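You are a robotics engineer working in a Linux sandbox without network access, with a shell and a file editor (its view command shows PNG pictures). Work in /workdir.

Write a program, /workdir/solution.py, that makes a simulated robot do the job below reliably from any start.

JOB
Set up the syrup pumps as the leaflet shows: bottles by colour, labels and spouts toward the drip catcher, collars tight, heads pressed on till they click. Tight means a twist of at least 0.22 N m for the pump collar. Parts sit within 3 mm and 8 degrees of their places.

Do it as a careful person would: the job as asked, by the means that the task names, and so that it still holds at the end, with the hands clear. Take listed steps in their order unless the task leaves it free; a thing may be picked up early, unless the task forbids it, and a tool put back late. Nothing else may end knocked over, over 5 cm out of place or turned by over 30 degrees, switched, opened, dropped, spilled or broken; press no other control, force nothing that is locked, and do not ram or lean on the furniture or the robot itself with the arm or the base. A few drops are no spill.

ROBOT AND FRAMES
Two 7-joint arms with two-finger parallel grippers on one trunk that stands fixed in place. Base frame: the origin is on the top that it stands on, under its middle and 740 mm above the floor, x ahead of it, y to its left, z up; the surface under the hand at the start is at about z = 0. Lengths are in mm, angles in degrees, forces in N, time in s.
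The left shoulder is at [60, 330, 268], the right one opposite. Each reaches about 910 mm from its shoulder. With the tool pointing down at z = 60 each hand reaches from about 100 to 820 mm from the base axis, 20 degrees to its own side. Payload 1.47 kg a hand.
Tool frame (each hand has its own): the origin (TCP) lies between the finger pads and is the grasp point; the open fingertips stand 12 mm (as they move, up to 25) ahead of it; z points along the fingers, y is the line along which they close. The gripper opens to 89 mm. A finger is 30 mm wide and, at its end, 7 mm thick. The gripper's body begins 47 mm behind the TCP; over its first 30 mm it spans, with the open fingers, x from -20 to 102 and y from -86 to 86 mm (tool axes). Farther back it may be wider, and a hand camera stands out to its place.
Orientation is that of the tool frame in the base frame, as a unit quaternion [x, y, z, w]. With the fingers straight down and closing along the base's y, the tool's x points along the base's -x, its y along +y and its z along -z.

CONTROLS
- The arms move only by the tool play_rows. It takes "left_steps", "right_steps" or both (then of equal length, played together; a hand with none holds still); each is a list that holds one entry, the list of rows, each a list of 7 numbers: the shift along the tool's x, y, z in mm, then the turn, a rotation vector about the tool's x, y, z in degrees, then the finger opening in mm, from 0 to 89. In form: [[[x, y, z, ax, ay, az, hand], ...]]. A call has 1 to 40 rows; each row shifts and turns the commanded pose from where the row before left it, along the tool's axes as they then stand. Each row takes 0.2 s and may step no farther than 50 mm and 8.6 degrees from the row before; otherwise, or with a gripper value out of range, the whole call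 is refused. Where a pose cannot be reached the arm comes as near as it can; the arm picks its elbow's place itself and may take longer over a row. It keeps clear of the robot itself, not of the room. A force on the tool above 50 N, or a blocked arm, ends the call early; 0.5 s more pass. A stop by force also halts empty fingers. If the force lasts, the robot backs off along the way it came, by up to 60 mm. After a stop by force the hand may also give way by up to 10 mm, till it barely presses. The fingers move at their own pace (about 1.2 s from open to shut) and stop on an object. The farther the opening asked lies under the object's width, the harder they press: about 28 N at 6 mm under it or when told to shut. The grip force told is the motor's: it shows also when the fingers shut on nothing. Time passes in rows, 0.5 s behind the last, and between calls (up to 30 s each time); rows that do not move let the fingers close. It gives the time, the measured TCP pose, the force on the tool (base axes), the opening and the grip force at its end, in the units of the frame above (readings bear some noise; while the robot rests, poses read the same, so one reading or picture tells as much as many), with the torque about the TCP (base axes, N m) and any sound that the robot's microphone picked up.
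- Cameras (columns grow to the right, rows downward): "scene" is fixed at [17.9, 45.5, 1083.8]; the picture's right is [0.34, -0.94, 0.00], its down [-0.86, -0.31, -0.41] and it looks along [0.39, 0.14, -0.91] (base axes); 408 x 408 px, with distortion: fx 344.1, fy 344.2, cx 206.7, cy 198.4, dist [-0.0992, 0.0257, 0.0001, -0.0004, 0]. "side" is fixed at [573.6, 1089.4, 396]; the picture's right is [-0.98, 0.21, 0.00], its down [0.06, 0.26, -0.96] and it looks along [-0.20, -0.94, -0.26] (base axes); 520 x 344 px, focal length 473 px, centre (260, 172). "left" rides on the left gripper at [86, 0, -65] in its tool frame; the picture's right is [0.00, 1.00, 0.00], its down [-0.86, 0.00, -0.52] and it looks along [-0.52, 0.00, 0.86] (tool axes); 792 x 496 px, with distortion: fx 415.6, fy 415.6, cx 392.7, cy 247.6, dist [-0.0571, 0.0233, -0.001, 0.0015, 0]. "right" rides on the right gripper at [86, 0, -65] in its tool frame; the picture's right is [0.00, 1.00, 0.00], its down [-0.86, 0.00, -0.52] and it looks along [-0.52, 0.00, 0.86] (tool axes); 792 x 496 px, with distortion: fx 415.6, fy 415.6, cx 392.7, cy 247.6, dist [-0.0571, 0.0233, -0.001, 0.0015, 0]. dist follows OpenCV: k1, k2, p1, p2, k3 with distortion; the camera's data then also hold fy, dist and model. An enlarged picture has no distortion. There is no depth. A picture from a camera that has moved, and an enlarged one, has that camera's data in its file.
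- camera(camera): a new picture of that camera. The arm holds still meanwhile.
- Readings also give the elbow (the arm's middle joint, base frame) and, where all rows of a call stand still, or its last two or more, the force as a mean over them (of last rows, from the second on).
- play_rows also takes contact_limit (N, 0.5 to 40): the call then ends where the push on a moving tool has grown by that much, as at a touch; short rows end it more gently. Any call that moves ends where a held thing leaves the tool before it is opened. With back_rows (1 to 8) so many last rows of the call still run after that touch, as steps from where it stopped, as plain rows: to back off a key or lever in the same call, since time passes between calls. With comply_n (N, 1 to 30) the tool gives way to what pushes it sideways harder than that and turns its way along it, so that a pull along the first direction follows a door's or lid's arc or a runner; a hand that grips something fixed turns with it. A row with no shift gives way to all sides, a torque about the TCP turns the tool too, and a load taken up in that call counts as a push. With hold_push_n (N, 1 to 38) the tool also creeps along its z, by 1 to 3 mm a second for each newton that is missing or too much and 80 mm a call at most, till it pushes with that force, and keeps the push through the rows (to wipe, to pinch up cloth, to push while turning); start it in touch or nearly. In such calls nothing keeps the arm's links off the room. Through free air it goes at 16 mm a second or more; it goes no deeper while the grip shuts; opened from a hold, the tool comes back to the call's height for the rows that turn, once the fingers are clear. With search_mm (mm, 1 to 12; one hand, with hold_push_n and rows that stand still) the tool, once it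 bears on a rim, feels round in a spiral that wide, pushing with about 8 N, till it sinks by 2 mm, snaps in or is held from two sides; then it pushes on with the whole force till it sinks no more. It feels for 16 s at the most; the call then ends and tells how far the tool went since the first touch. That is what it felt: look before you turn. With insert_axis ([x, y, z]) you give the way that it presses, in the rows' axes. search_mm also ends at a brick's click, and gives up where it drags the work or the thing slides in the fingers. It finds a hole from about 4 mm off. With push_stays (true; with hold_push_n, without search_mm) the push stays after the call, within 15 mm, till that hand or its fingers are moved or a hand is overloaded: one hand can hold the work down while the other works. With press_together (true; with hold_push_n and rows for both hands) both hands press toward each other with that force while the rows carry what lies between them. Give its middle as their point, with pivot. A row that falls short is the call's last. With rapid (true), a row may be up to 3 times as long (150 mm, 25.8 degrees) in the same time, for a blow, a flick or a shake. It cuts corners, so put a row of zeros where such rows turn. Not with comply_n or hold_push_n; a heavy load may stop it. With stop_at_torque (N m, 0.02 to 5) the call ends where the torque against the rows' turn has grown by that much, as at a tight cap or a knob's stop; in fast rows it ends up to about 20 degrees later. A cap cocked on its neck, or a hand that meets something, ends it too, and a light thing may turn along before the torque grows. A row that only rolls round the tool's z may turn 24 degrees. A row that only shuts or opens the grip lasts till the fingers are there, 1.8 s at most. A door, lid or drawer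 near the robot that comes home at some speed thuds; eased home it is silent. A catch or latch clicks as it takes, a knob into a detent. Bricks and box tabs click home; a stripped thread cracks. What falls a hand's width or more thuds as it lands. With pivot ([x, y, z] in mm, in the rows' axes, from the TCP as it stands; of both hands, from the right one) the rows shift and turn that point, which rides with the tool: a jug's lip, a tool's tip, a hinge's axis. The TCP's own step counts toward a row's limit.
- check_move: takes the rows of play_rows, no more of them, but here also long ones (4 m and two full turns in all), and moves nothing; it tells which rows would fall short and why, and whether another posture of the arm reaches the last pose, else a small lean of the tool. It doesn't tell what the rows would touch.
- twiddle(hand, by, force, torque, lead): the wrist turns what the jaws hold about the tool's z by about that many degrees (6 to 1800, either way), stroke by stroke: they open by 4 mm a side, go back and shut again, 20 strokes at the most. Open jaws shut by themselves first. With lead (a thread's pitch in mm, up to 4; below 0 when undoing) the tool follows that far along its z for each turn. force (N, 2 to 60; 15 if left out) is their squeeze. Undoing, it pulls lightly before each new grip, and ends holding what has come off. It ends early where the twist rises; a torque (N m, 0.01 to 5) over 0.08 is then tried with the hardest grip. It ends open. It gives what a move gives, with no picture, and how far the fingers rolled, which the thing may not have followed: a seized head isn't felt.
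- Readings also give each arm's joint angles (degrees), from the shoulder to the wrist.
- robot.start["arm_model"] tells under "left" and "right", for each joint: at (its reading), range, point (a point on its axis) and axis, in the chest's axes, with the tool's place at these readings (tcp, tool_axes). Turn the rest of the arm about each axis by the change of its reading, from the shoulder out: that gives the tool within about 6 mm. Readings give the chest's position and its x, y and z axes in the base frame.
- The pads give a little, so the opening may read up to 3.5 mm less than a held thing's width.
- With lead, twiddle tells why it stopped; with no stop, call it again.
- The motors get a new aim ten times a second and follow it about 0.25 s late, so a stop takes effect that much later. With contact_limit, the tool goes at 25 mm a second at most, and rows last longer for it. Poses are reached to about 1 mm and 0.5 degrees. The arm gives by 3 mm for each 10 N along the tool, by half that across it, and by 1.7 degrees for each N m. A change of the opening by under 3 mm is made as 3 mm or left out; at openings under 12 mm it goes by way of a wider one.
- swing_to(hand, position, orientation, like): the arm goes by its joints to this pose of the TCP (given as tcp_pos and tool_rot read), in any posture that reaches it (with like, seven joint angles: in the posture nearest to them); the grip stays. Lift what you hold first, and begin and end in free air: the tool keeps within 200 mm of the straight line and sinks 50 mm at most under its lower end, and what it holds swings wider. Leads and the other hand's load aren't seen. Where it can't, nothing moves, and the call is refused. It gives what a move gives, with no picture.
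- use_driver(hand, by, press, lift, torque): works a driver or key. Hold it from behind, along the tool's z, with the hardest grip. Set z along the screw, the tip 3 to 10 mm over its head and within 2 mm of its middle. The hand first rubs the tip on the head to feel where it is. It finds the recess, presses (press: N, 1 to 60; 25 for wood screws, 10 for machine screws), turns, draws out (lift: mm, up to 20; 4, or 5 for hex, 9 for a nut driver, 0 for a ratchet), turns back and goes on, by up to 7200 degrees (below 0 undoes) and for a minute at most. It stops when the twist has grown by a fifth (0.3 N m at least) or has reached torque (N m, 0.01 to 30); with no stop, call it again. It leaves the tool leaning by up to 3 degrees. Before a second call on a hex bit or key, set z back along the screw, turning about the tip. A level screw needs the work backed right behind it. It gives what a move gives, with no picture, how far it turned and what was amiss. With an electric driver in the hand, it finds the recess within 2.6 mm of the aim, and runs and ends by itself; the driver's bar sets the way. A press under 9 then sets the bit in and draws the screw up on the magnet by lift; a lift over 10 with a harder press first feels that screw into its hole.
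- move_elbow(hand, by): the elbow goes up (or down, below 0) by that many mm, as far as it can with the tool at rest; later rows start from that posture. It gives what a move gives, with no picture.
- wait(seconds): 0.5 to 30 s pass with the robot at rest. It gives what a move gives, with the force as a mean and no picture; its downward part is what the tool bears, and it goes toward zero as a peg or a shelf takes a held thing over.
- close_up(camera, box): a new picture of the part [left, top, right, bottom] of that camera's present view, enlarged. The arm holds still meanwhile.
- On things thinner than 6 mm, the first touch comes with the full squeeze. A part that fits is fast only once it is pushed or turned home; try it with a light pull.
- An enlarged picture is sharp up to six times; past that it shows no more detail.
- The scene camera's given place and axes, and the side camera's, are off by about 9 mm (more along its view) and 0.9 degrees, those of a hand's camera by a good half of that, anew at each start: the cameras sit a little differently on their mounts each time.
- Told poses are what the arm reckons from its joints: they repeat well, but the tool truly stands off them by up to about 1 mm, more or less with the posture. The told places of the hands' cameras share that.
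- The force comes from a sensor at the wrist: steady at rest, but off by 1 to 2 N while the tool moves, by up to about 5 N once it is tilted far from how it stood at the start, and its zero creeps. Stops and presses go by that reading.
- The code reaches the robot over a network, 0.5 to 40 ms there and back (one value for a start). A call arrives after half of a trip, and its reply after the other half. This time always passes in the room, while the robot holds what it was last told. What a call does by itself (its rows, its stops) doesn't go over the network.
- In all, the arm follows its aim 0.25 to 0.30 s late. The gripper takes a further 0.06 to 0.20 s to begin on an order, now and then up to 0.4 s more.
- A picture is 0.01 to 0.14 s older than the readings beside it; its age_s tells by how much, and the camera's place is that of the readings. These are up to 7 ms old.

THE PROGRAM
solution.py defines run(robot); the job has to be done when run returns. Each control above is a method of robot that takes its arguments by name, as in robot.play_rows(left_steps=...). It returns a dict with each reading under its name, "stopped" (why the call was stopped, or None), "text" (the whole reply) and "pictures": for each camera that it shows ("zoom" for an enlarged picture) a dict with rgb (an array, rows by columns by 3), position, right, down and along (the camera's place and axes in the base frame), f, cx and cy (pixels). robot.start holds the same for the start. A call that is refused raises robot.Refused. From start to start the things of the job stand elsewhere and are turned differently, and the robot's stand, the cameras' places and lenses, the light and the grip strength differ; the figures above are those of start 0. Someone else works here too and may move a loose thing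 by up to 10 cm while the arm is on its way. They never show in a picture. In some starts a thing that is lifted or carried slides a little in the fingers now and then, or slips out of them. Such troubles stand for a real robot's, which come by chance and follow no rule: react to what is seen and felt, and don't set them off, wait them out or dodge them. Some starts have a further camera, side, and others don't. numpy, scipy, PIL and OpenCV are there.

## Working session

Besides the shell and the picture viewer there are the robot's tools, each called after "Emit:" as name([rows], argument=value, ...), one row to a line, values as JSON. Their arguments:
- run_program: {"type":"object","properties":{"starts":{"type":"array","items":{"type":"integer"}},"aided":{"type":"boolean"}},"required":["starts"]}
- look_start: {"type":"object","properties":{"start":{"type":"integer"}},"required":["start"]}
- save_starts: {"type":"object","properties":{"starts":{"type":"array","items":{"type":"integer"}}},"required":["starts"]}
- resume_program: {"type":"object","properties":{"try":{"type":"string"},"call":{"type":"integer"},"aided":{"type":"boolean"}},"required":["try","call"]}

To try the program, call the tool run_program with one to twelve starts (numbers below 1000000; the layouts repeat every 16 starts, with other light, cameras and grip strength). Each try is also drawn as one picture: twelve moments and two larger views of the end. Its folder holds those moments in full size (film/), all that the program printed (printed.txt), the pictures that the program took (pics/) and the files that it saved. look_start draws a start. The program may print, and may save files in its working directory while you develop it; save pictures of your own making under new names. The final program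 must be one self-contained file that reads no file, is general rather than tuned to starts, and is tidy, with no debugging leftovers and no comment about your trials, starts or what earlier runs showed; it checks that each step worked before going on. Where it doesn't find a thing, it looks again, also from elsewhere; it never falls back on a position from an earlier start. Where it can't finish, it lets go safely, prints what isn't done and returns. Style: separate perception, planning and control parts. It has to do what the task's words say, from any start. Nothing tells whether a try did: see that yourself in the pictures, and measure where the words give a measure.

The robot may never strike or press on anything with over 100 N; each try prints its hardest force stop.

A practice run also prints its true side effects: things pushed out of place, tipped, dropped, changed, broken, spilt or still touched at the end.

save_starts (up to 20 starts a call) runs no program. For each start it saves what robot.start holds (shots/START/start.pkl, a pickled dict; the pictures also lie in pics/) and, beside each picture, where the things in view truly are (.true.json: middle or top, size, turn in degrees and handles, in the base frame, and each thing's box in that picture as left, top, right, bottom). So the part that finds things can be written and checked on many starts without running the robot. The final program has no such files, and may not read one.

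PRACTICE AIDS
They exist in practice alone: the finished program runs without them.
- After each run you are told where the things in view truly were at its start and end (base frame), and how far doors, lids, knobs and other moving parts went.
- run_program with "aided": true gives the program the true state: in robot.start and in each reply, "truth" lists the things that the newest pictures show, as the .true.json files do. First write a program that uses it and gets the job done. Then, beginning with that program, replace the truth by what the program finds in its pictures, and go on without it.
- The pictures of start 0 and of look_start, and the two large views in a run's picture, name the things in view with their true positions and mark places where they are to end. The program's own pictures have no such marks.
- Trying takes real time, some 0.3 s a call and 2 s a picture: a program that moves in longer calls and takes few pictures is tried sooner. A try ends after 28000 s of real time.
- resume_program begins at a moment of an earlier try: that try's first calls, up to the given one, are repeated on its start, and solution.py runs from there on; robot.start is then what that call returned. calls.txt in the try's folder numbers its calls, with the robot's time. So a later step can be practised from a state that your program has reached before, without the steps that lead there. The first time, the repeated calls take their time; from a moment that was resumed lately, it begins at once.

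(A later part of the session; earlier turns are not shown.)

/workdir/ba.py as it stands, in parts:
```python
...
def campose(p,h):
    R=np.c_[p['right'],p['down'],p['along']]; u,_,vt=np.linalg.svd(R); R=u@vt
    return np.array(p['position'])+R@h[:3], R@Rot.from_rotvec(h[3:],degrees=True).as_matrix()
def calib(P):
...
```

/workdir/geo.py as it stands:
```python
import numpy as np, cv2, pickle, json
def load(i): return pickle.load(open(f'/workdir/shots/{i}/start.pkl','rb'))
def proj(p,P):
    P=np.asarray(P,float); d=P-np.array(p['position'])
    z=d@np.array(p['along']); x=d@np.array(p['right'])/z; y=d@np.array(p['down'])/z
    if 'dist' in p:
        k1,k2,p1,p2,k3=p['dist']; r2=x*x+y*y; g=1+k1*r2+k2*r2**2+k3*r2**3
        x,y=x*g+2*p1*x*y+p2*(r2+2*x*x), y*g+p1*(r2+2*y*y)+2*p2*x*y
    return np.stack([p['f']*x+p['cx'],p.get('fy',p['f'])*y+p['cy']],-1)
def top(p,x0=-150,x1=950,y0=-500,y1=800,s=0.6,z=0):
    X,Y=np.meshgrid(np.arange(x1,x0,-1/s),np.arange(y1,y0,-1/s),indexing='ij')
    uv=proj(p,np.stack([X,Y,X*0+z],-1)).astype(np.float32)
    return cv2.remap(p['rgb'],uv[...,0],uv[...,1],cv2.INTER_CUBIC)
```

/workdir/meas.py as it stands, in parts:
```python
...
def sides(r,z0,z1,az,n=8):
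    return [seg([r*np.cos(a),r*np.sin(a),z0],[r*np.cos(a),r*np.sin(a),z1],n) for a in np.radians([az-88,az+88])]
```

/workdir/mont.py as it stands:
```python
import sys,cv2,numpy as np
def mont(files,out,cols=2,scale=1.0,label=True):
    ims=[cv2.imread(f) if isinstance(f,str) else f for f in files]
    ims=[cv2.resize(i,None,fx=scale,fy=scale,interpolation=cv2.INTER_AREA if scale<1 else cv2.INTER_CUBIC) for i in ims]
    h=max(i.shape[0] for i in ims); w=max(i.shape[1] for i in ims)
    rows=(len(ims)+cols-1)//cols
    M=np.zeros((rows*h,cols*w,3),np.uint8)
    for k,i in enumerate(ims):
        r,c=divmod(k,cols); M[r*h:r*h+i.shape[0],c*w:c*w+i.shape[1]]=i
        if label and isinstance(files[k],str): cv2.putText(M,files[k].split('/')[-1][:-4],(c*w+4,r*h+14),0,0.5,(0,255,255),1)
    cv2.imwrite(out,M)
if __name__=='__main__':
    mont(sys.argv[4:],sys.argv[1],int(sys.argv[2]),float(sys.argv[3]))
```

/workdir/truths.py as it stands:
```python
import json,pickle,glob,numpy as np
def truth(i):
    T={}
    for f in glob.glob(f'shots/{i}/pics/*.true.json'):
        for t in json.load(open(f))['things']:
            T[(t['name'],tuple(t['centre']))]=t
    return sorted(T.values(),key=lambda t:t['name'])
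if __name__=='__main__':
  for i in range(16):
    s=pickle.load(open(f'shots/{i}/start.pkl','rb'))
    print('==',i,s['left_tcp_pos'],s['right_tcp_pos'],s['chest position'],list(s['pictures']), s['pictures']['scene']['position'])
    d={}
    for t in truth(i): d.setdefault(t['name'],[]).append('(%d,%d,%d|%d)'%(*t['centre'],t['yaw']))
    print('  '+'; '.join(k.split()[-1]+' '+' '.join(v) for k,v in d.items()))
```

View /workdir/v/m.png

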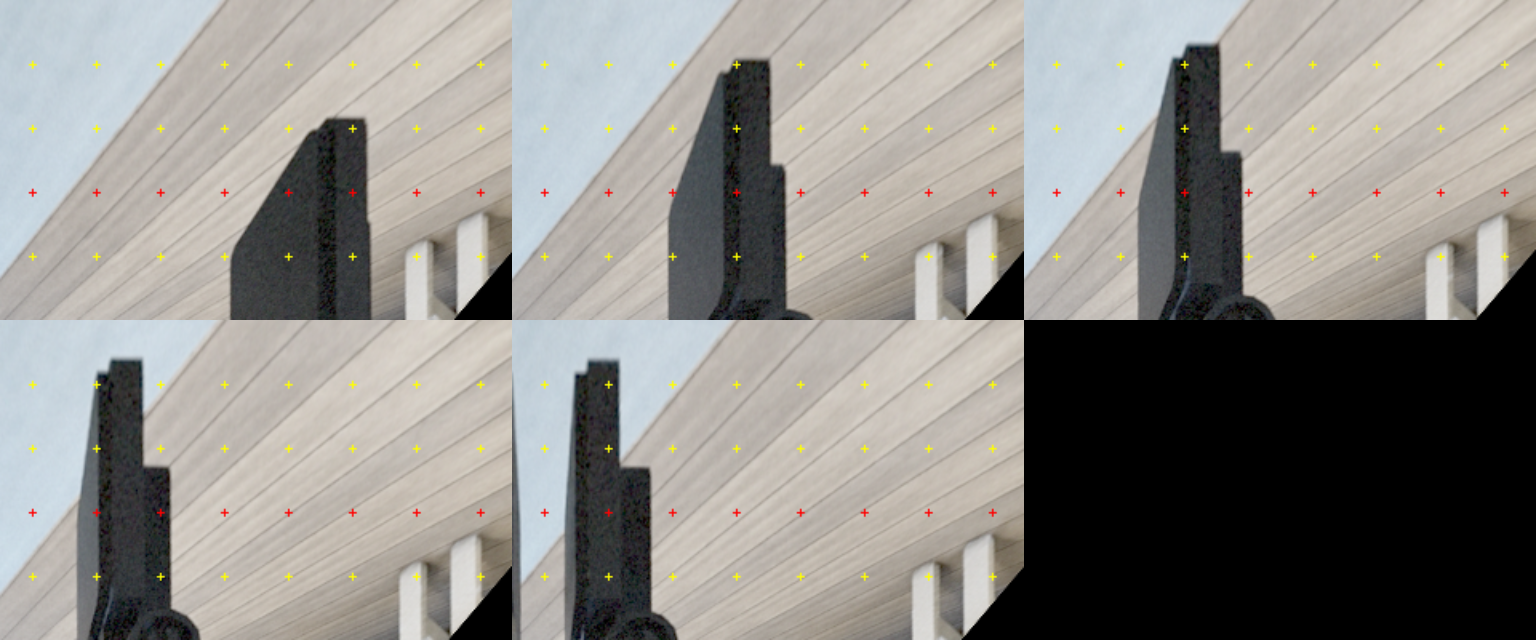

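```bash
cd /workdir
cat > src/a_geometry.py <<'E'
"""Sets up the syrup station as its leaflet shows.

The parts of this file: geometry, models of the things, perception, planning,
control, and the job itself. Lengths are in mm, angles in degrees, forces in N.
A pose is a 4 x 4 matrix.
"""
import itertools
from dataclasses import dataclass, field

import cv2
import numpy as np
from scipy import ndimage
from scipy.optimize import least_squares
from scipy.spatial.transform import Rotation
from scipy.stats import qmc


# =============================================================================
# Geometry
# =============================================================================

UP = np.array([0.0, 0.0, 1.0])
inverse = np.linalg.inv
length = np.linalg.norm


def unit(vectors):
    vectors = np.asarray(vectors, float)
    return vectors / np.maximum(length(vectors, axis=-1, keepdims=True), 1e-9)


def twist(x=0.0, y=0.0, z=0.0, about_x=0.0, about_y=0.0, about_z=0.0):
    """The pose of a shift and a rotation vector."""
    pose = np.eye(4)
    pose[:3, :3] = cv2.Rodrigues(np.radians([about_x, about_y, about_z], dtype=float))[0]
    pose[:3, 3] = x, y, z
    return pose


def untwist(pose):
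    """The shift and the rotation vector of a pose."""
    return np.r_[pose[:3, 3], Rotation.from_matrix(pose[:3, :3]).as_rotvec(degrees=True)]


def upright(x, y, z=0.0, yaw=0.0):
    return twist(x, y, z, about_z=yaw)


def raised(pose, by):
    return twist(z=by) @ pose


def mapped(pose, points):
    return np.asarray(points, float) @ pose[:3, :3].T + pose[:3, 3]


def heading(vector):
    return np.degrees(np.arctan2(vector[1], vector[0]))


def direction(yaw):
    return np.array([np.cos(np.radians(yaw)), np.sin(np.radians(yaw)), 0.0])


def yaw_of(pose):
    return heading(pose[:3, 0])


def tilt_of(pose):
    return np.degrees(np.arccos(np.clip(pose[2, 2], -1.0, 1.0)))


def wrapped(angle, period=360.0):
    return (angle + period / 2) % period - period / 2


def apart(first, second):
    """The level distance between two poses."""
    return length(first[:2, 3] - second[:2, 3])


def lattice(*axes):
    """All combinations of the values on the axes, one to a row."""
    return np.stack(np.meshgrid(*axes, indexing="ij"), -1).reshape(-1, len(axes)).astype(float)


def spaced(low, high, step):
    return np.linspace(low, high, int(np.ceil(abs(high - low) / step)) + 1)

E
cat > src/b_models.py <<'E'

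# =============================================================================
# Models of the things
# =============================================================================
# An edge sample is a row of seven numbers: a point, the direction across the
# edge toward its outside, and a sign: 1 if the outside is the brighter side,
# -1 if it is the darker one, 0 if it may be either.

def samples(points, outward, sign):
    points = np.atleast_2d(points)
    return np.c_[points, np.broadcast_to(outward, points.shape), np.full(len(points), sign)]


def between(start, end, step):
    count = max(1, int(length(np.subtract(end, start)) / step))
    return np.asarray(start) + np.outer((np.arange(count) + 0.5) / count, np.subtract(end, start))


def spokes(count):
    angles = np.arange(count) * 2 * np.pi / count
    return np.c_[np.cos(angles), np.sin(angles), np.zeros(count)]


class Line:
    """A straight edge that shows on a surface."""

    def __init__(self, start, end, outward, sign=0, step=6.0):
        self.points, self.sign = between(start, end, step), sign
        self.outward = np.asarray(outward, float)
        self.along = unit(np.subtract(end, start))

    def edges(self, eye):
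        across = unit(np.cross(self.along, eye - self.points))
        return samples(self.points, across * np.sign(across @ self.outward)[:, None], self.sign)


class Ring:
    """A level circle that shows on a surface."""

    def __init__(self, radius, z, sign=0, count=36):
        self.outward, self.sign = spokes(count), sign
        self.points = self.outward * radius + UP * z

    def edges(self, eye):
        across = unit(np.cross(np.cross(UP, self.outward), eye - self.points))
        side = np.sign(np.sum(across * self.outward, axis=1))
        return samples(self.points, across * side[:, None], self.sign)


def frame(xs, ys, z, sign=0, step=6.0):
    """The four lines of a level rectangle: low y, high y, low x, high x."""
    lines = [Line((xs[0] + 2, y, z), (xs[1] - 2, y, z), (0, out, 0), sign, step)
             for y, out in zip(ys, (-1, 1))]
    return lines + [Line((x, ys[0] + 2, z), (x, ys[1] - 2, z), (out, 0, 0), sign, min(step, 5.0))
                    for x, out in zip(xs, (-1, 1))]


class Block:
    """A box with rounded edges."""

    def __init__(self, xs, ys, zs, bevel=0.0, sign=0, step=4.0):
        low, high = np.array([xs, ys, zs], float).T
        self.middle, self.half = (low + high) / 2, (high - low) / 2 - bevel
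        self.bevel, self.sign, self.step = bevel, sign, step

    def distance(self, points):
        over = np.abs(points - self.middle) - self.half
        return length(np.maximum(over, 0), axis=-1) + np.minimum(over.max(-1), 0) - self.bevel

    def surface(self, step):
        axes = [spaced(-half, half, step) for half in self.half + 0.7 * self.bevel]
        points = lattice(*axes)
        return points[(np.abs(points) >= np.abs(points).max(0) - 1e-6).any(1)] + self.middle

    def edges(self, eye):
        """The outline as seen from the eye."""
        found = [np.zeros((0, 7))]
        for axis, first, second in itertools.product(range(3), (-1, 1), (-1, 1)):
            along, one, other = np.roll(np.eye(3), -axis, axis=0) * [[1], [first], [second]]
            middle = self.middle + (one + other) * self.half
            points = between(middle - along * self.half, middle + along * self.half, self.step)
            sight = eye - middle
            if (sight @ one > 0) != (sight @ other > 0):
                across = unit(np.cross(along, sight))
                across *= np.sign(across @ (one + other))
                found.append(samples(points + across * self.bevel, across, self.sign))
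        return np.vstack(found)


class Lathe:
    """A solid of revolution about z. Its profile lists (radius, z) from the bottom up."""

    def __init__(self, profile, sign=0, step=2.0):
        self.profile = np.array([(0, profile[0][1]), *profile, (0, profile[-1][1])], float)
        self.sign, self.step = sign, step
        self.sides = np.diff(self.profile, axis=0)
        self.normals = unit(self.sides[:, ::-1] * [1, -1])

    def distance(self, points):
        radius, z = length(points[..., :2], axis=-1), points[..., 2]
        offset = np.stack([radius, z], -1)[..., None, :] - self.profile[:-1]
        share = np.clip(np.sum(offset * self.sides, -1) / np.sum(self.sides ** 2, -1), 0, 1)
        gap = length(offset - share[..., None] * self.sides, axis=-1).min(-1)
        inside = radius < np.interp(z, self.profile[:, 1], self.profile[:, 0], left=0, right=0)
        return np.where(inside, -gap, gap)

    def surface(self, step):
        corners = self.profile[1:-1]
        rings = [*corners, *(point for pair in itertools.pairwise(corners)
                             if length(pair[1] - pair[0]) > step for point in between(*pair, step))]
        return np.vstack([spokes(max(6, int(7 * radius / step))) * radius + UP * z for radius, z in rings])

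    def edges(self, eye):
        """The outline as seen from the eye: parts of the rims, and lines down the sides."""
        found = [np.zeros((0, 7))]
        for (radius, z), below, above in zip(self.profile[1:-1], self.normals, self.normals[1:]):
            if below[0] * above[1] - below[1] * above[0] <= 0:
                continue
            rim = Ring(radius, z, count=max(16, int(6.3 * radius / self.step)))
            sight = eye - rim.points
            faces = [rim.outward * normal[0] + UP * normal[1] for normal in (below, above)]
            turned = (np.sum(faces[0] * sight, 1) > 0) != (np.sum(faces[1] * sight, 1) > 0)
            across = unit(np.cross(np.cross(UP, rim.outward), sight))
            across *= np.sign(np.sum(across * (faces[0] + faces[1]), 1))[:, None]
            found.append(samples(rim.points, across, self.sign)[turned])
        for start, end, normal in zip(self.profile, self.profile[1:], self.normals):
            if end[1] - start[1] < 1.5 * self.step:
                continue
            cosine = (start[0] - normal[1] / normal[0] * (eye[2] - start[1])) / max(length(eye[:2]), 1e-6)
            if abs(cosine) < 1:
                for side in (-1, 1):
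                    spoke = direction(heading(eye) + side * np.degrees(np.arccos(cosine)))
                    points = between(spoke * start[0] + UP * start[1], spoke * end[0] + UP * end[1], self.step)
                    found.append(samples(points, spoke * normal[0] + UP * normal[1], self.sign))
        return np.vstack(found)


class Shape:
    """Solids that take up room, and the edges by which the whole is known in a picture."""

    def __init__(self, solids, marks=(), outlined=True):
        self.solids = list(solids)
        self.features = list(marks) + (self.solids if outlined else [])
        self.points = np.vstack([solid.surface(12.0) for solid in self.solids])
        self.middle = (self.points.min(0) + self.points.max(0)) / 2
        self.radius = length(self.points - self.middle, axis=1).max()
        self.height = self.points[:, 2].max()

    def distance(self, points):
        return np.min([solid.distance(points) for solid in self.solids], axis=0)

    def edges(self, eye):
        return np.vstack([feature.edges(eye) for feature in self.features])


@dataclass(eq=False)
class Thing:
    """A shape at a pose. The parts stand on z = 0 of their own frame and face toward its -y."""
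    name: str
    shape: Shape
    pose: np.ndarray
    colour: str = ""

    def at(self, pose):
        return Thing(self.name, self.shape, pose, self.colour)

    def distance(self, points):
        return self.shape.distance(mapped(inverse(self.pose), points))

    @property
    def middle(self):
        return mapped(self.pose, self.shape.middle)


POCKETS_X, POCKET_Y, POCKET_HALF = (-85.0, 0.0, 85.0), 32.5, 25.5
TRAY_Y, TRAY_RIM, CADDY_TOP, CADDY_FLOOR = -37.5, 14.0, 34.0, 4.0
LEAFLET_COLOURS = ("red", "green", "orange")

CADDY = Shape(
    [Block((-130, 130), (-72.5, -2.5), (0, TRAY_RIM)), Block((-130, 130), (-2.5, 72.5), (0, CADDY_TOP))],
    [line for x in POCKETS_X for line in frame((x - POCKET_HALF, x + POCKET_HALF),
                                               (POCKET_Y - POCKET_HALF, POCKET_Y + POCKET_HALF), CADDY_TOP, 1, 5.0)]
    + frame((-110.5, 110.5), (TRAY_Y - 25.5, TRAY_Y + 25.5), TRAY_RIM, 1, 9.0)
    + frame((-130, 130), (-2.5, 72.5), CADDY_TOP, 0, 10.0)
    + frame((-130, 130), (-72.5, -2.5), TRAY_RIM, 0, 10.0)[::2]
    + frame((-130, 130), (-72.5, -2.5), TRAY_RIM, 0, 10.0)[3:],
    outlined=False)

SLOT_PITCH, CATCHER_TOP = 210 / 26, 16.6
SLOTS_X = (np.arange(26) - 12.5) * SLOT_PITCH
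CATCHER_PAN = Block((-110, 110), (-25, 25), (0, CATCHER_TOP), 1.0, step=8.0)
CATCHER_GRID = frame((-105, 105), (-20, 20), CATCHER_TOP, 0, 8.0)
CATCHER = Shape(
    [CATCHER_PAN],
    CATCHER_GRID
    + [Line((x + side * 1.6, -13, CATCHER_TOP), (x + side * 1.6, 13, CATCHER_TOP), (side, 0, 0), 1, 12.0)
       for x in SLOTS_X for side in (-1, 1)]
    + [Line((x - 1, side * 15.2, CATCHER_TOP), (x + 1, side * 15.2, CATCHER_TOP), (0, side, 0), 1)
       for x in SLOTS_X for side in (-1, 1)],
    outlined=False)

SHOULDER_Z, NECK_Z = 106.0, 128.0
BOTTLE = Shape([Block((-25, 25), (-25, 25), (0, SHOULDER_Z), 3.5),
                Lathe([(14, SHOULDER_Z), (14, NECK_Z - 0.5), (13.5, NECK_Z)])],
               [Ring(10.2, NECK_Z - 0.3, 1)])

FLANGE_Z, RACK_TOP = 111.0, 128.0
BODY = Shape([Lathe([(3.1, 0), (3.1, 66), (9.4, 76), (9.4, FLANGE_Z), (13.5, FLANGE_Z), (13.5, 113),
                     (7.5, 113), (7.5, 126), (5, 128), (5, 161.5), (3.7, 163)])])

COLLAR = Shape([Lathe([(18.4, 0), (18.4, 19), (17.8, 19.6)], sign=1)], [Ring(8.2, 19.4, 1)])

SPRING = Shape([Lathe([(10.2, 0.5), (10.2, 23)], step=1.5)])

HEAD = Shape([Lathe([(12, 0), (12, 17), (16, 17), (16, 25), (14, 27)], sign=1),
              Block((-4.5, 4.5), (-56, -12), (17.5, 25.5), 1.3, sign=1, step=2.5)])

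RACK = Shape([Block((-112, 112), (-42, 42), (0, 10)), Block((-112, 112), (-22, 22), (0, RACK_TOP))])


def fingertips_ahead(opening):
    """How far the fingertips stand ahead of the TCP."""
    return float(np.interp(opening, [0, 21, 37, 56, 72, 89], [24, 24, 23.2, 20.8, 17, 11.5]))


def finger_solids(opening):
    """The fingers with their links, in the tool's frame."""
    tip, inner = fingertips_ahead(opening), opening / 2
    link_y, link_z = np.interp(opening, [10, 56, 89], [57, 77, 87]), np.interp(opening, [10, 56, 89], [-42, -55, -67])
    pieces = [((-15, 15), (inner, inner + 7), (tip - 40, tip)),
              ((-11, 11), (inner + 7, inner + 13), (tip - 40, tip - 9)),
              ((-18, 18), (inner + 3, inner + 19), (tip - 52, tip - 36)),
              ((-15, 15), (inner + 10, link_y - 14), (link_z - 10, (link_z + tip - 38) / 2 + 6)),
              ((-15, 15), (link_y - 20, link_y), (link_z - 22, link_z + 10))]
    return [Block(xs, sorted(side * np.array(ys)), zs) for xs, ys, zs in pieces for side in (-1, 1)]


PALM = [Block((-21, 21), (-52, 52), (-80, -47)), Block((-38, 38), (-52, 52), (-150, -80), 8.0),
        Lathe([(48, -300), (48, -150)])]
CAMERA_MOUNT = [Block((66, 104), (-17, 17), (-86, -47)), Block((38, 80), (-7, 7), (-135, -86))]

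E
cat > src/c_vision.py <<'E'

# =============================================================================
# Perception: pictures, and fitting a model's edges to them
# =============================================================================

def camera_pose(picture):
    axes = np.c_[picture["right"], picture["down"], picture["along"]]
    pose = np.eye(4)
    pose[:3, :3], pose[:3, 3] = Rotation.from_matrix(axes).as_matrix(), picture["position"]
    return pose


@dataclass(eq=False)
class Mount:
    """How a camera truly sits, as a correction to its told pose."""
    error: np.ndarray = field(default_factory=lambda: np.zeros(6))


class View:
    """A picture with its camera, and the things known to stand in its way."""

    def __init__(self, picture, mount, in_the_way=()):
        self.rgb, self.told, self.mount = picture["rgb"], camera_pose(picture), mount
        self.in_the_way = list(in_the_way)
        self.focal = np.array([picture["f"], picture.get("fy", picture["f"])])
        self.centre = np.array([picture["cx"], picture["cy"]])
        self.dist = np.array(picture.get("dist", np.zeros(5)), float)
        self.size = np.array(self.rgb.shape[1::-1])

    @property
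    def pose(self):
        return self.told @ twist(*self.mount.error)

    @property
    def eye(self):
        return self.pose[:3, 3]

    @property
    def tones(self):
        """The picture on a scale on which its grain is about the same in dark and light."""
        return 16 * np.sqrt(self.rgb.astype(np.float32) + 6)

    def project(self, points):
        local = mapped(inverse(self.pose), points)
        x, y = np.moveaxis(np.clip(local[..., :2] / np.maximum(local[..., 2:], 1e-3), -3, 3), -1, 0)
        k1, k2, p1, p2, k3 = self.dist
        square = x * x + y * y
        gain = 1 + square * (k1 + square * (k2 + square * k3))
        bent = [x * gain + 2 * p1 * x * y + p2 * (square + 2 * x * x),
                y * gain + 2 * p2 * x * y + p1 * (square + 2 * y * y)]
        return np.stack(bent, -1) * self.focal + self.centre

    def rays(self, pixels):
        matrix = np.array([[self.focal[0], 0, self.centre[0]], [0, self.focal[1], self.centre[1]], [0, 0, 1]])
        flat = cv2.undistortPoints(np.asarray(pixels, float).reshape(-1, 1, 2), matrix, self.dist)[:, 0]
        return np.c_[flat, np.ones(len(flat))] @ self.pose[:3, :3].T

    def on_level(self, pixels, z):
        rays = self.rays(pixels)
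        return self.eye + rays * (z - self.eye[2]) / np.minimum(rays[:, 2:], -1e-3)

    def holds(self, pixels, margin=3):
        return ((pixels > margin) & (pixels < self.size - 1 - margin)).all(-1)

    def sees(self, points, things=()):
        """Which of the points are in the picture and hidden by none of the things."""
        seen = self.holds(self.project(points))
        for thing in (*things, *self.in_the_way):
            seen[seen] = ~hidden_by(thing, points[seen], self.eye)
        return seen


def hidden_by(thing, points, eye):
    """Follows the lines of sight from the points to the eye; tells which run into the thing."""
    to_local = inverse(thing.pose)
    points, eye = mapped(to_local, points), mapped(to_local, eye)
    ways, ends = unit(eye - points), length(eye - points, axis=1)
    nearest = np.sum((thing.shape.middle - points) * ways, axis=1)
    miss = length(points + ways * nearest[:, None] - thing.shape.middle, axis=1)
    gone, ends = np.maximum(nearest - thing.shape.radius, 0.0), np.minimum(ends, nearest + thing.shape.radius)
    hidden = np.zeros(len(points), bool)
    going = np.flatnonzero((miss < thing.shape.radius + 2) & (gone < ends))
    while len(going):
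        gap = thing.shape.distance(points[going] + ways[going] * gone[going, None])
        hidden[going] = gap < -0.3
        gone[going] += np.maximum(gap, 1.5)
        going = going[~hidden[going] & (gone[going] < ends[going])]
    return hidden


def read_pixels(image, pixels):
    """The image's values at pixel places of any array shape."""
    flat = pixels.reshape(-1, 2).astype(np.float32)
    padded = np.zeros((-(-len(flat) // 1024) * 1024 + 1024, 2), np.float32)
    padded[:len(flat)] = flat
    values = cv2.remap(image, padded.reshape(-1, 1024, 2), None, cv2.INTER_LINEAR, borderMode=cv2.BORDER_REPLICATE)
    return values.reshape(-1, *image.shape[2:])[:len(flat)].reshape(*pixels.shape[:-1], *image.shape[2:])


class Outline:
    """The visible edge samples of a thing in one view, and what the picture shows across them."""

    def __init__(self, view, thing, others=()):
        edges = thing.shape.edges(mapped(inverse(thing.pose), view.eye))
        edges = edges[view.sees(mapped(thing.pose, edges[:, :3]), [thing, *others])]
        self.view, self.local, self.signs = view, edges[:, :3], edges[:, 6]
        points, outward = mapped(thing.pose, self.local), edges[:, 3:6] @ thing.pose[:3, :3].T
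        self.pixels = view.project(points)
        along = unit(view.project(points + 0.1 * unit(np.cross(outward, view.eye - points))) - self.pixels)
        across = (view.project(points + 0.1 * outward) - self.pixels) * 10
        self.normals = unit(across - along * np.sum(across * along, 1, keepdims=True))
        self.scale = view.focal[0] / length(view.eye - thing.middle)

    def __len__(self):
        return len(self.local)

    def offsets(self, pose):
        """How far the samples move across their edges, in pixels, if the thing is at this pose."""
        return np.sum((self.view.project(mapped(pose, self.local)) - self.pixels) * self.normals, axis=1)

    def profiles(self, reach):
        """Offsets out to the reach, and how clear an edge (0 to 1) each sample has at each."""
        step = max(0.5, reach / 80)
        blur = max(1.0, step, min(0.2 * self.scale, 1.6)) / step
        count, spare = int(np.ceil(reach / step)), int(5 * blur)
        offsets = np.arange(-count - spare, count + spare + 1) * step
        along = self.normals[:, ::-1] * [1, -1] * np.clip(0.35 * self.scale, 0.7, 2.0)
        pixels = (self.pixels[:, None, None] + offsets[:, None, None] * self.normals[:, None, None]
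                  + np.arange(-2, 3)[:, None] * along[:, None, None])
        tones = read_pixels(self.view.tones, pixels).mean(2)
        slope = ndimage.gaussian_filter1d(tones, blur, axis=1, order=1) * blur * 2.5
        contrast = np.sqrt(np.mean(slope ** 2, axis=2))
        contrast *= slope.sum(2) * self.signs[:, None] >= 0
        contrast = np.maximum(contrast - 0.7 * ndimage.gaussian_filter1d(contrast, 4 * blur, axis=1), 0)
        clear = contrast / (contrast + 6) * self.view.holds(pixels[:, :, 2], 1)
        return offsets[spare:-spare], clear[:, spare:-spare]

    def nearest_edges(self, reach):
        """For each sample, the offset of the clearest edge within the reach, and how clear it is."""
        offsets, clear = self.profiles(reach + 1)
        peaks = (clear[:, 1:-1] >= clear[:, :-2]) & (clear[:, 1:-1] > clear[:, 2:])
        liking = peaks * clear[:, 1:-1] * (1 - 0.35 * (offsets[1:-1] / (reach + 1)) ** 2)
        rows, best = np.arange(len(self)), liking.argmax(1) + 1
        before, here, after = (clear[rows, best + side] / (1 - clear[rows, best + side]) for side in (-1, 0, 1))
        part = 0.5 * (before - after) / np.minimum(before - 2 * here + after, -1e-6)
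        found = liking.max(1) > 0
        return np.where(found, offsets[best] + part * (offsets[1] - offsets[0]), 0), clear[rows, best] * found


@dataclass
class Match:
    """Where a thing was found, the share of its edge samples that show there, and their number."""
    pose: np.ndarray
    share: float
    count: int

    def good(self, share=0.55, count=20):
        return self.share >= share and self.count >= count


SCATTER = 2 * qmc.Sobol(6, seed=0).random(8192) - 1
CLEAR_EDGE = 0.3


class Fitter:
    """Moves a thing in the axes of a frame till its edges lie on those in the views."""

    def __init__(self, thing, views, others=(), axes=None):
        self.thing, self.views, self.others = thing, views, [other for other in others if other is not thing]
        self.axes = thing.pose if axes is None else axes
        self.held = inverse(self.axes) @ thing.pose
        self.change = np.zeros(6)

    def pose(self, change):
        return self.axes @ twist(*change) @ self.held

    def outlines(self):
        moved = self.thing.at(self.pose(self.change))
        return [outline for view in self.views if len(outline := Outline(view, moved, self.others))]

    def slopes(self, outline):
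        return np.stack([outline.offsets(self.pose(self.change + 0.1 * axis)) * 10 for axis in np.eye(6)], 1)

    def search(self, spread):
        """Jumps to the best of many changes scattered within the spread."""
        free = np.count_nonzero(spread)
        count = {1: 128, 2: 1024, 3: 4096}.get(free, 8192)
        changes = np.zeros((count, 6))
        changes[1:, spread > 0] = SCATTER[1:count, :free] * spread[spread > 0]
        scores = -0.01 * np.sum((changes / np.maximum(spread, 1e-6)) ** 2, axis=1)
        for outline in self.outlines():
            moves = (self.slopes(outline) @ changes.T).astype(np.float32)
            offsets, clear = outline.profiles(np.abs(moves).max() + 1)
            step = offsets[1] - offsets[0]
            gap = 1.7 * moves.std() / count ** (1 / free) / step
            clear = ndimage.maximum_filter1d(clear, 2 * int(0.7 * gap) + 1, axis=1)
            clear = ndimage.gaussian_filter1d(clear, max(0.5 * gap, 0.5), axis=1)
            scores += np.take_along_axis(clear, np.rint((moves - offsets[0]) / step).astype(int), 1).sum(0)
        self.change = self.change + changes[scores.argmax()]

    def settle(self, slack, reach):
        """One robust least-squares step toward the nearest edges; slack is how far each axis may be off."""
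        slopes, misses, weights = [np.zeros((0, 6))], [np.zeros(0)], [np.zeros(0)]
        for outline in self.outlines():
            within = max(1.5, reach * outline.scale)
            offsets, clear = outline.nearest_edges(within)
            slopes.append(self.slopes(outline) / within)
            misses.append(offsets / within)
            weights.append(clear * (clear > CLEAR_EDGE / 2))
        slopes, misses, weights = np.vstack(slopes), np.concatenate(misses), np.concatenate(weights)
        stiffness, step = 1 / np.maximum(slack, 1e-4) ** 2, np.zeros(6)
        for _ in range(8):
            trust = weights / (1 + ((misses - slopes @ step) / 0.35) ** 2)
            step = np.linalg.solve(slopes.T * trust @ slopes + np.diag(stiffness),
                                   slopes.T * trust @ misses - stiffness * self.change)
        self.change = self.change + step

    def match(self):
        shown = [np.zeros(0, bool)]
        for outline in self.outlines():
            within = max(1.2, 0.5 * outline.scale)
            offsets, clear = outline.nearest_edges(within)
            shown.append((clear > CLEAR_EDGE) & (np.abs(offsets) < within))
        shown = np.concatenate(shown)
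        return Match(self.pose(self.change), float(shown.sum() / max(len(shown), 1)), len(shown))


def fit(thing, views, spread, slack=(0,) * 6, others=(), axes=None):
    """Finds the thing within the spread (three shifts, three turns) of its pose; it may also give by the slack."""
    fitter, spread = Fitter(thing, views, others, axes), np.array(spread, float)
    if spread.any():
        for share in (1.0, 0.3) if spread[:3].max() < 8 else (1.0, 0.35, 0.12):
            fitter.search(spread * share)
    for reach in (1.0, 0.6, 0.4):
        fitter.settle(np.maximum(spread, slack), reach)
    return fitter.match()


def calibrate(mount, views, caddy, others=()):
    """Finds the mount's error from several views of the caddy; returns the caddy's match."""
    seen_at = [fit(caddy, [view], (16, 16, 0, 0, 0, 4), (0, 0, 12, 1.5, 1.5, 0), others) for view in views]
    pairs = [(view, found.pose) for view, found in zip(views, seen_at) if found.good(0.45, 60)]
    if len(pairs) < 3:
        return Match(caddy.pose, 0.0, 0)
    guess = np.r_[mount.error, caddy.pose[:2, 3], 0.0, yaw_of(caddy.pose)]
    expected = np.array([6, 6, 8, 1, 1, 1, 1e4, 1e4, 1, 1e4])
    for reach in (1.5, 2.5, 1.5):
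        outlines = [Outline(view, caddy.at(pose), others) for view, pose in pairs]
        edges = [outline.nearest_edges(reach) for outline in outlines]

        def misses(values):
            mount.error = values[:6]
            pose = upright(*values[6:])
            return np.concatenate([(outline.offsets(pose) - offsets) * clear
                                   for outline, (offsets, clear) in zip(outlines, edges)] + [values / expected])

        guess = least_squares(misses, guess, loss="soft_l1", f_scale=0.3).x
        mount.error = guess[:6]
        pairs = [(view, upright(*guess[6:])) for view, _ in pairs]
    return Fitter(caddy.at(upright(*guess[6:])), [view for view, _ in pairs], others).match()

E
cat > dev.py <<'E'
"offline helpers: loads the source parts into one namespace"
import glob,pickle,time,sys
for f in sorted(glob.glob('/workdir/src/[a-h]_*.py')): exec(compile(open(f).read(),f,'exec'))
from mont import mont
def L(f): return pickle.load(open(f,'rb'))
def draw(view,things,others=(),gamma=.7):
    im=(255*(view.rgb[...,::-1]/255)**gamma).astype(np.uint8).copy()
    for t in things:
        o=Outline(view,t,[x for x in others if x is not t])
        if not len(o): continue
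        off,cl=o.nearest_edges(max(1.2,.5*o.scale))
        for u,c in zip(o.pixels,cl): cv2.circle(im,tuple((u*16).astype(int)),16,(0,255,255) if c>CLEAR_EDGE else (255,0,255),-1,cv2.LINE_AA,4)
    return im
def show(m): return f'{m.pose[:3,3].round(2)} yaw {yaw_of(m.pose):.2f} tilt {tilt_of(m.pose):.2f} share {m.share:.2f} n {m.count}'
E
python3 - <<'E'
from dev import *
D='runs/004_start3/'; M=Mount()
V=lambda n:View(L(D+n+'.pkl'),M)
t=time.time()
m=calibrate(M,[V(f'cad{i}') for i in range(6)]+[V('spr0')],Thing('c',CADDY,upright(449,175,0,-154))); print(show(m),M.error.round(2),time.time()-t)
ims=[]
def test(shape,p,names,spread,slack=(0,)*6,others=()):
    t=time.time(); th=Thing('x',shape,upright(*p)); vs=[V(n) for n in names]
    m=fit(th,vs,spread,slack,others); print(names,show(m),round(time.time()-t,2)); ims.append(draw(vs[0],[th.at(m.pose)],others))
test(COLLAR,(199,122,-.5),['col0z','col1z'],(10,10,0,0,0,0),(0,0,2,0,0,0))
test(SPRING,(306,247,-.5),['spr0z','spr1z'],(10,10,0,0,0,0),(0,0,2,0,0,0))
test(HEAD,(288,29,-.5,-145),['head0z','head1z'],(10,10,0,0,0,12),(0,0,2,0,0,0))
test(BOTTLE,(414,450,-.5,0),['bot0z'],(10,10,0,0,0,12))
test(BODY,(620,300,16.5),['body1z','body0z','body2z'],(10,10,0,0,0,0),(0,0,2,0,0,0),[Thing('r',RACK,upright(671,348,-1,43))])
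test(CATCHER,(326,-112,-.5,-134),['cat1z','cat0z'],(3,5,0,0,0,3),(0,0,2,0,0,0))
mont(ims,'v/m.png',2)
E
```

```text
[444.43 182.45  -0.78] yaw -156.07 tilt 0.00 share 0.94 n 2033 [-0.82  0.84  8.55 -0.24  0.41  0.22] 1.1253528594970703
['col0z', 'col1z'] [195.51 127.4   -0.38] yaw -0.00 tilt 0.00 share 0.99 n 222 0.16
['spr0z', 'spr1z'] [302.24 244.95  -0.33] yaw -0.00 tilt 0.00 share 0.73 n 144 0.09
['head0z', 'head1z'] [ 2.9246e+02  2.5600e+01 -1.5000e-01] yaw -150.34 tilt 0.00 share 0.80 n 198 0.14
['bot0z'] [409.49 455.08  -0.5 ] yaw -1.98 tilt 0.00 share 0.70 n 168 0.09
['body1z', 'body0z', 'body2z'] [623.6  305.64  17.4 ] yaw 0.00 tilt 0.00 share 0.83 n 260 0.2
['cat1z', 'cat0z'] [ 3.2618e+02 -1.1264e+02 -2.3000e-01] yaw -134.86 tilt 0.00 share 0.98 n 403 0.16
```

View /workdir/v/m.png

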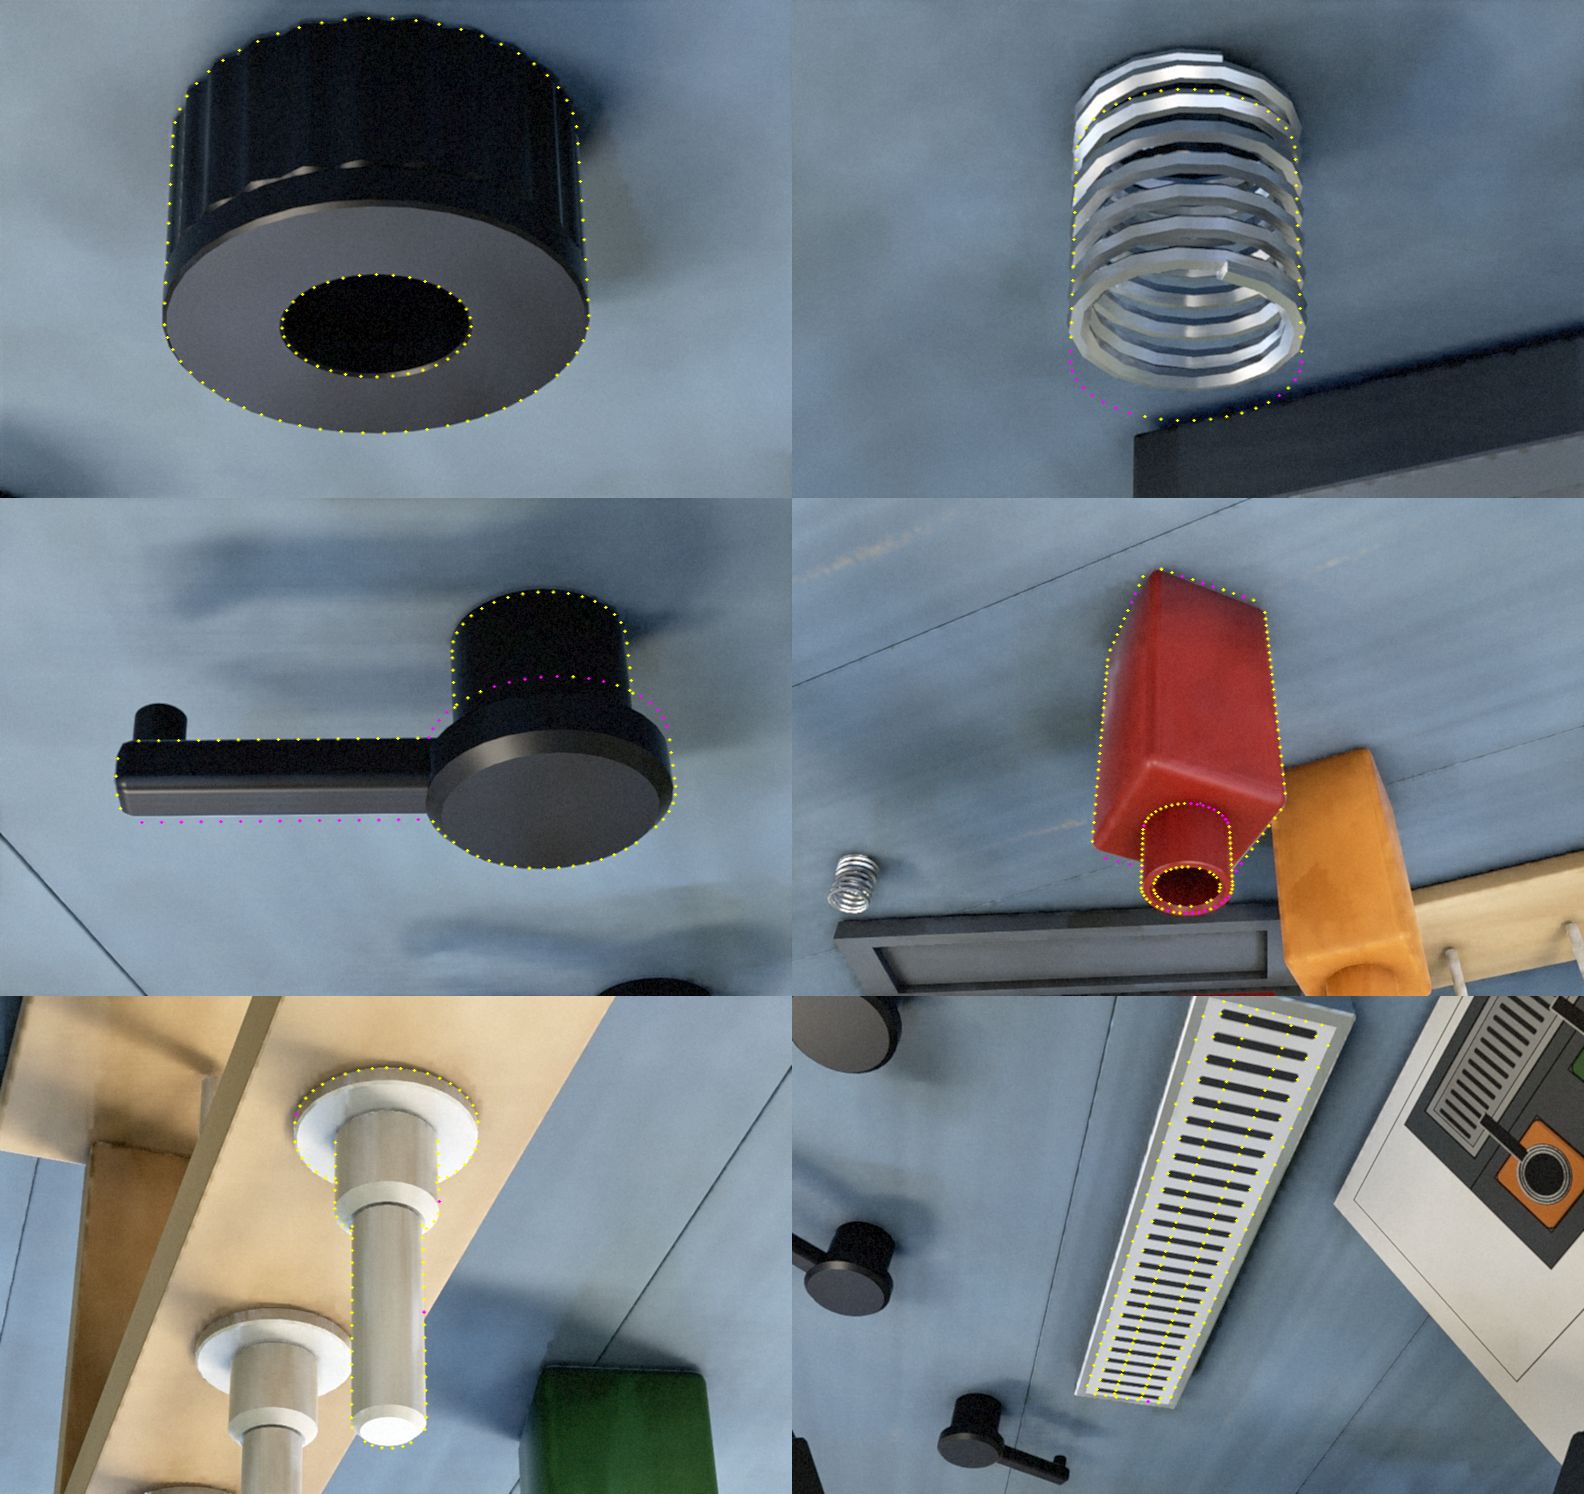

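```bash
cd /workdir; python3 - <<'E'
from meas import *
H=L('v/H3.pkl'); h=np.array(list(H.values())); D='runs/004_start3/'
p=L(D+'post0.pkl'); p1=L(D+'post1.pkl')
def plane(p,a,b):
    c,R=campose(p,h); d=rays(p,[a,b])@R.T; n=np.cross(*d); return n/np.linalg.norm(n),c
n0,c0=plane(p,(388,260),(358,490)); n1,c1=plane(p1,(385,262),(327,490))
for z in (110,200,300,400): print(z,np.linalg.solve([n0,n1,[0,0,1]],[n0@c0,n1@c1,z]).round())
from geo import load
from dev import *
ims=[]
POST=Shape([Lathe([(50,0),(50,45)]),Lathe([(36,45),(36,85)]),Block((-108,78),(-29,29),(85,112),3),Lathe([(16,110),(16,500)],step=8)])
M=Mount(h)
for q in (p,p1): ims.append(draw(View(q,M),[Thing('p',POST,np.eye(4))],gamma=.5)[100:420,250:550])
q=L('runs/003_start3/sidez.pkl'); ims.append(draw(View(q,Mount()),[Thing('p',POST,np.eye(4))],gamma=.5)[24:,120:420])
mont(ims,'v/m.png',3,1.7)
E
```

```text
110 [ -5.  -0. 110.]
200 [-25.   0. 200.]
300 [-48.   1. 300.]
400 [-71.   2. 400.]
```

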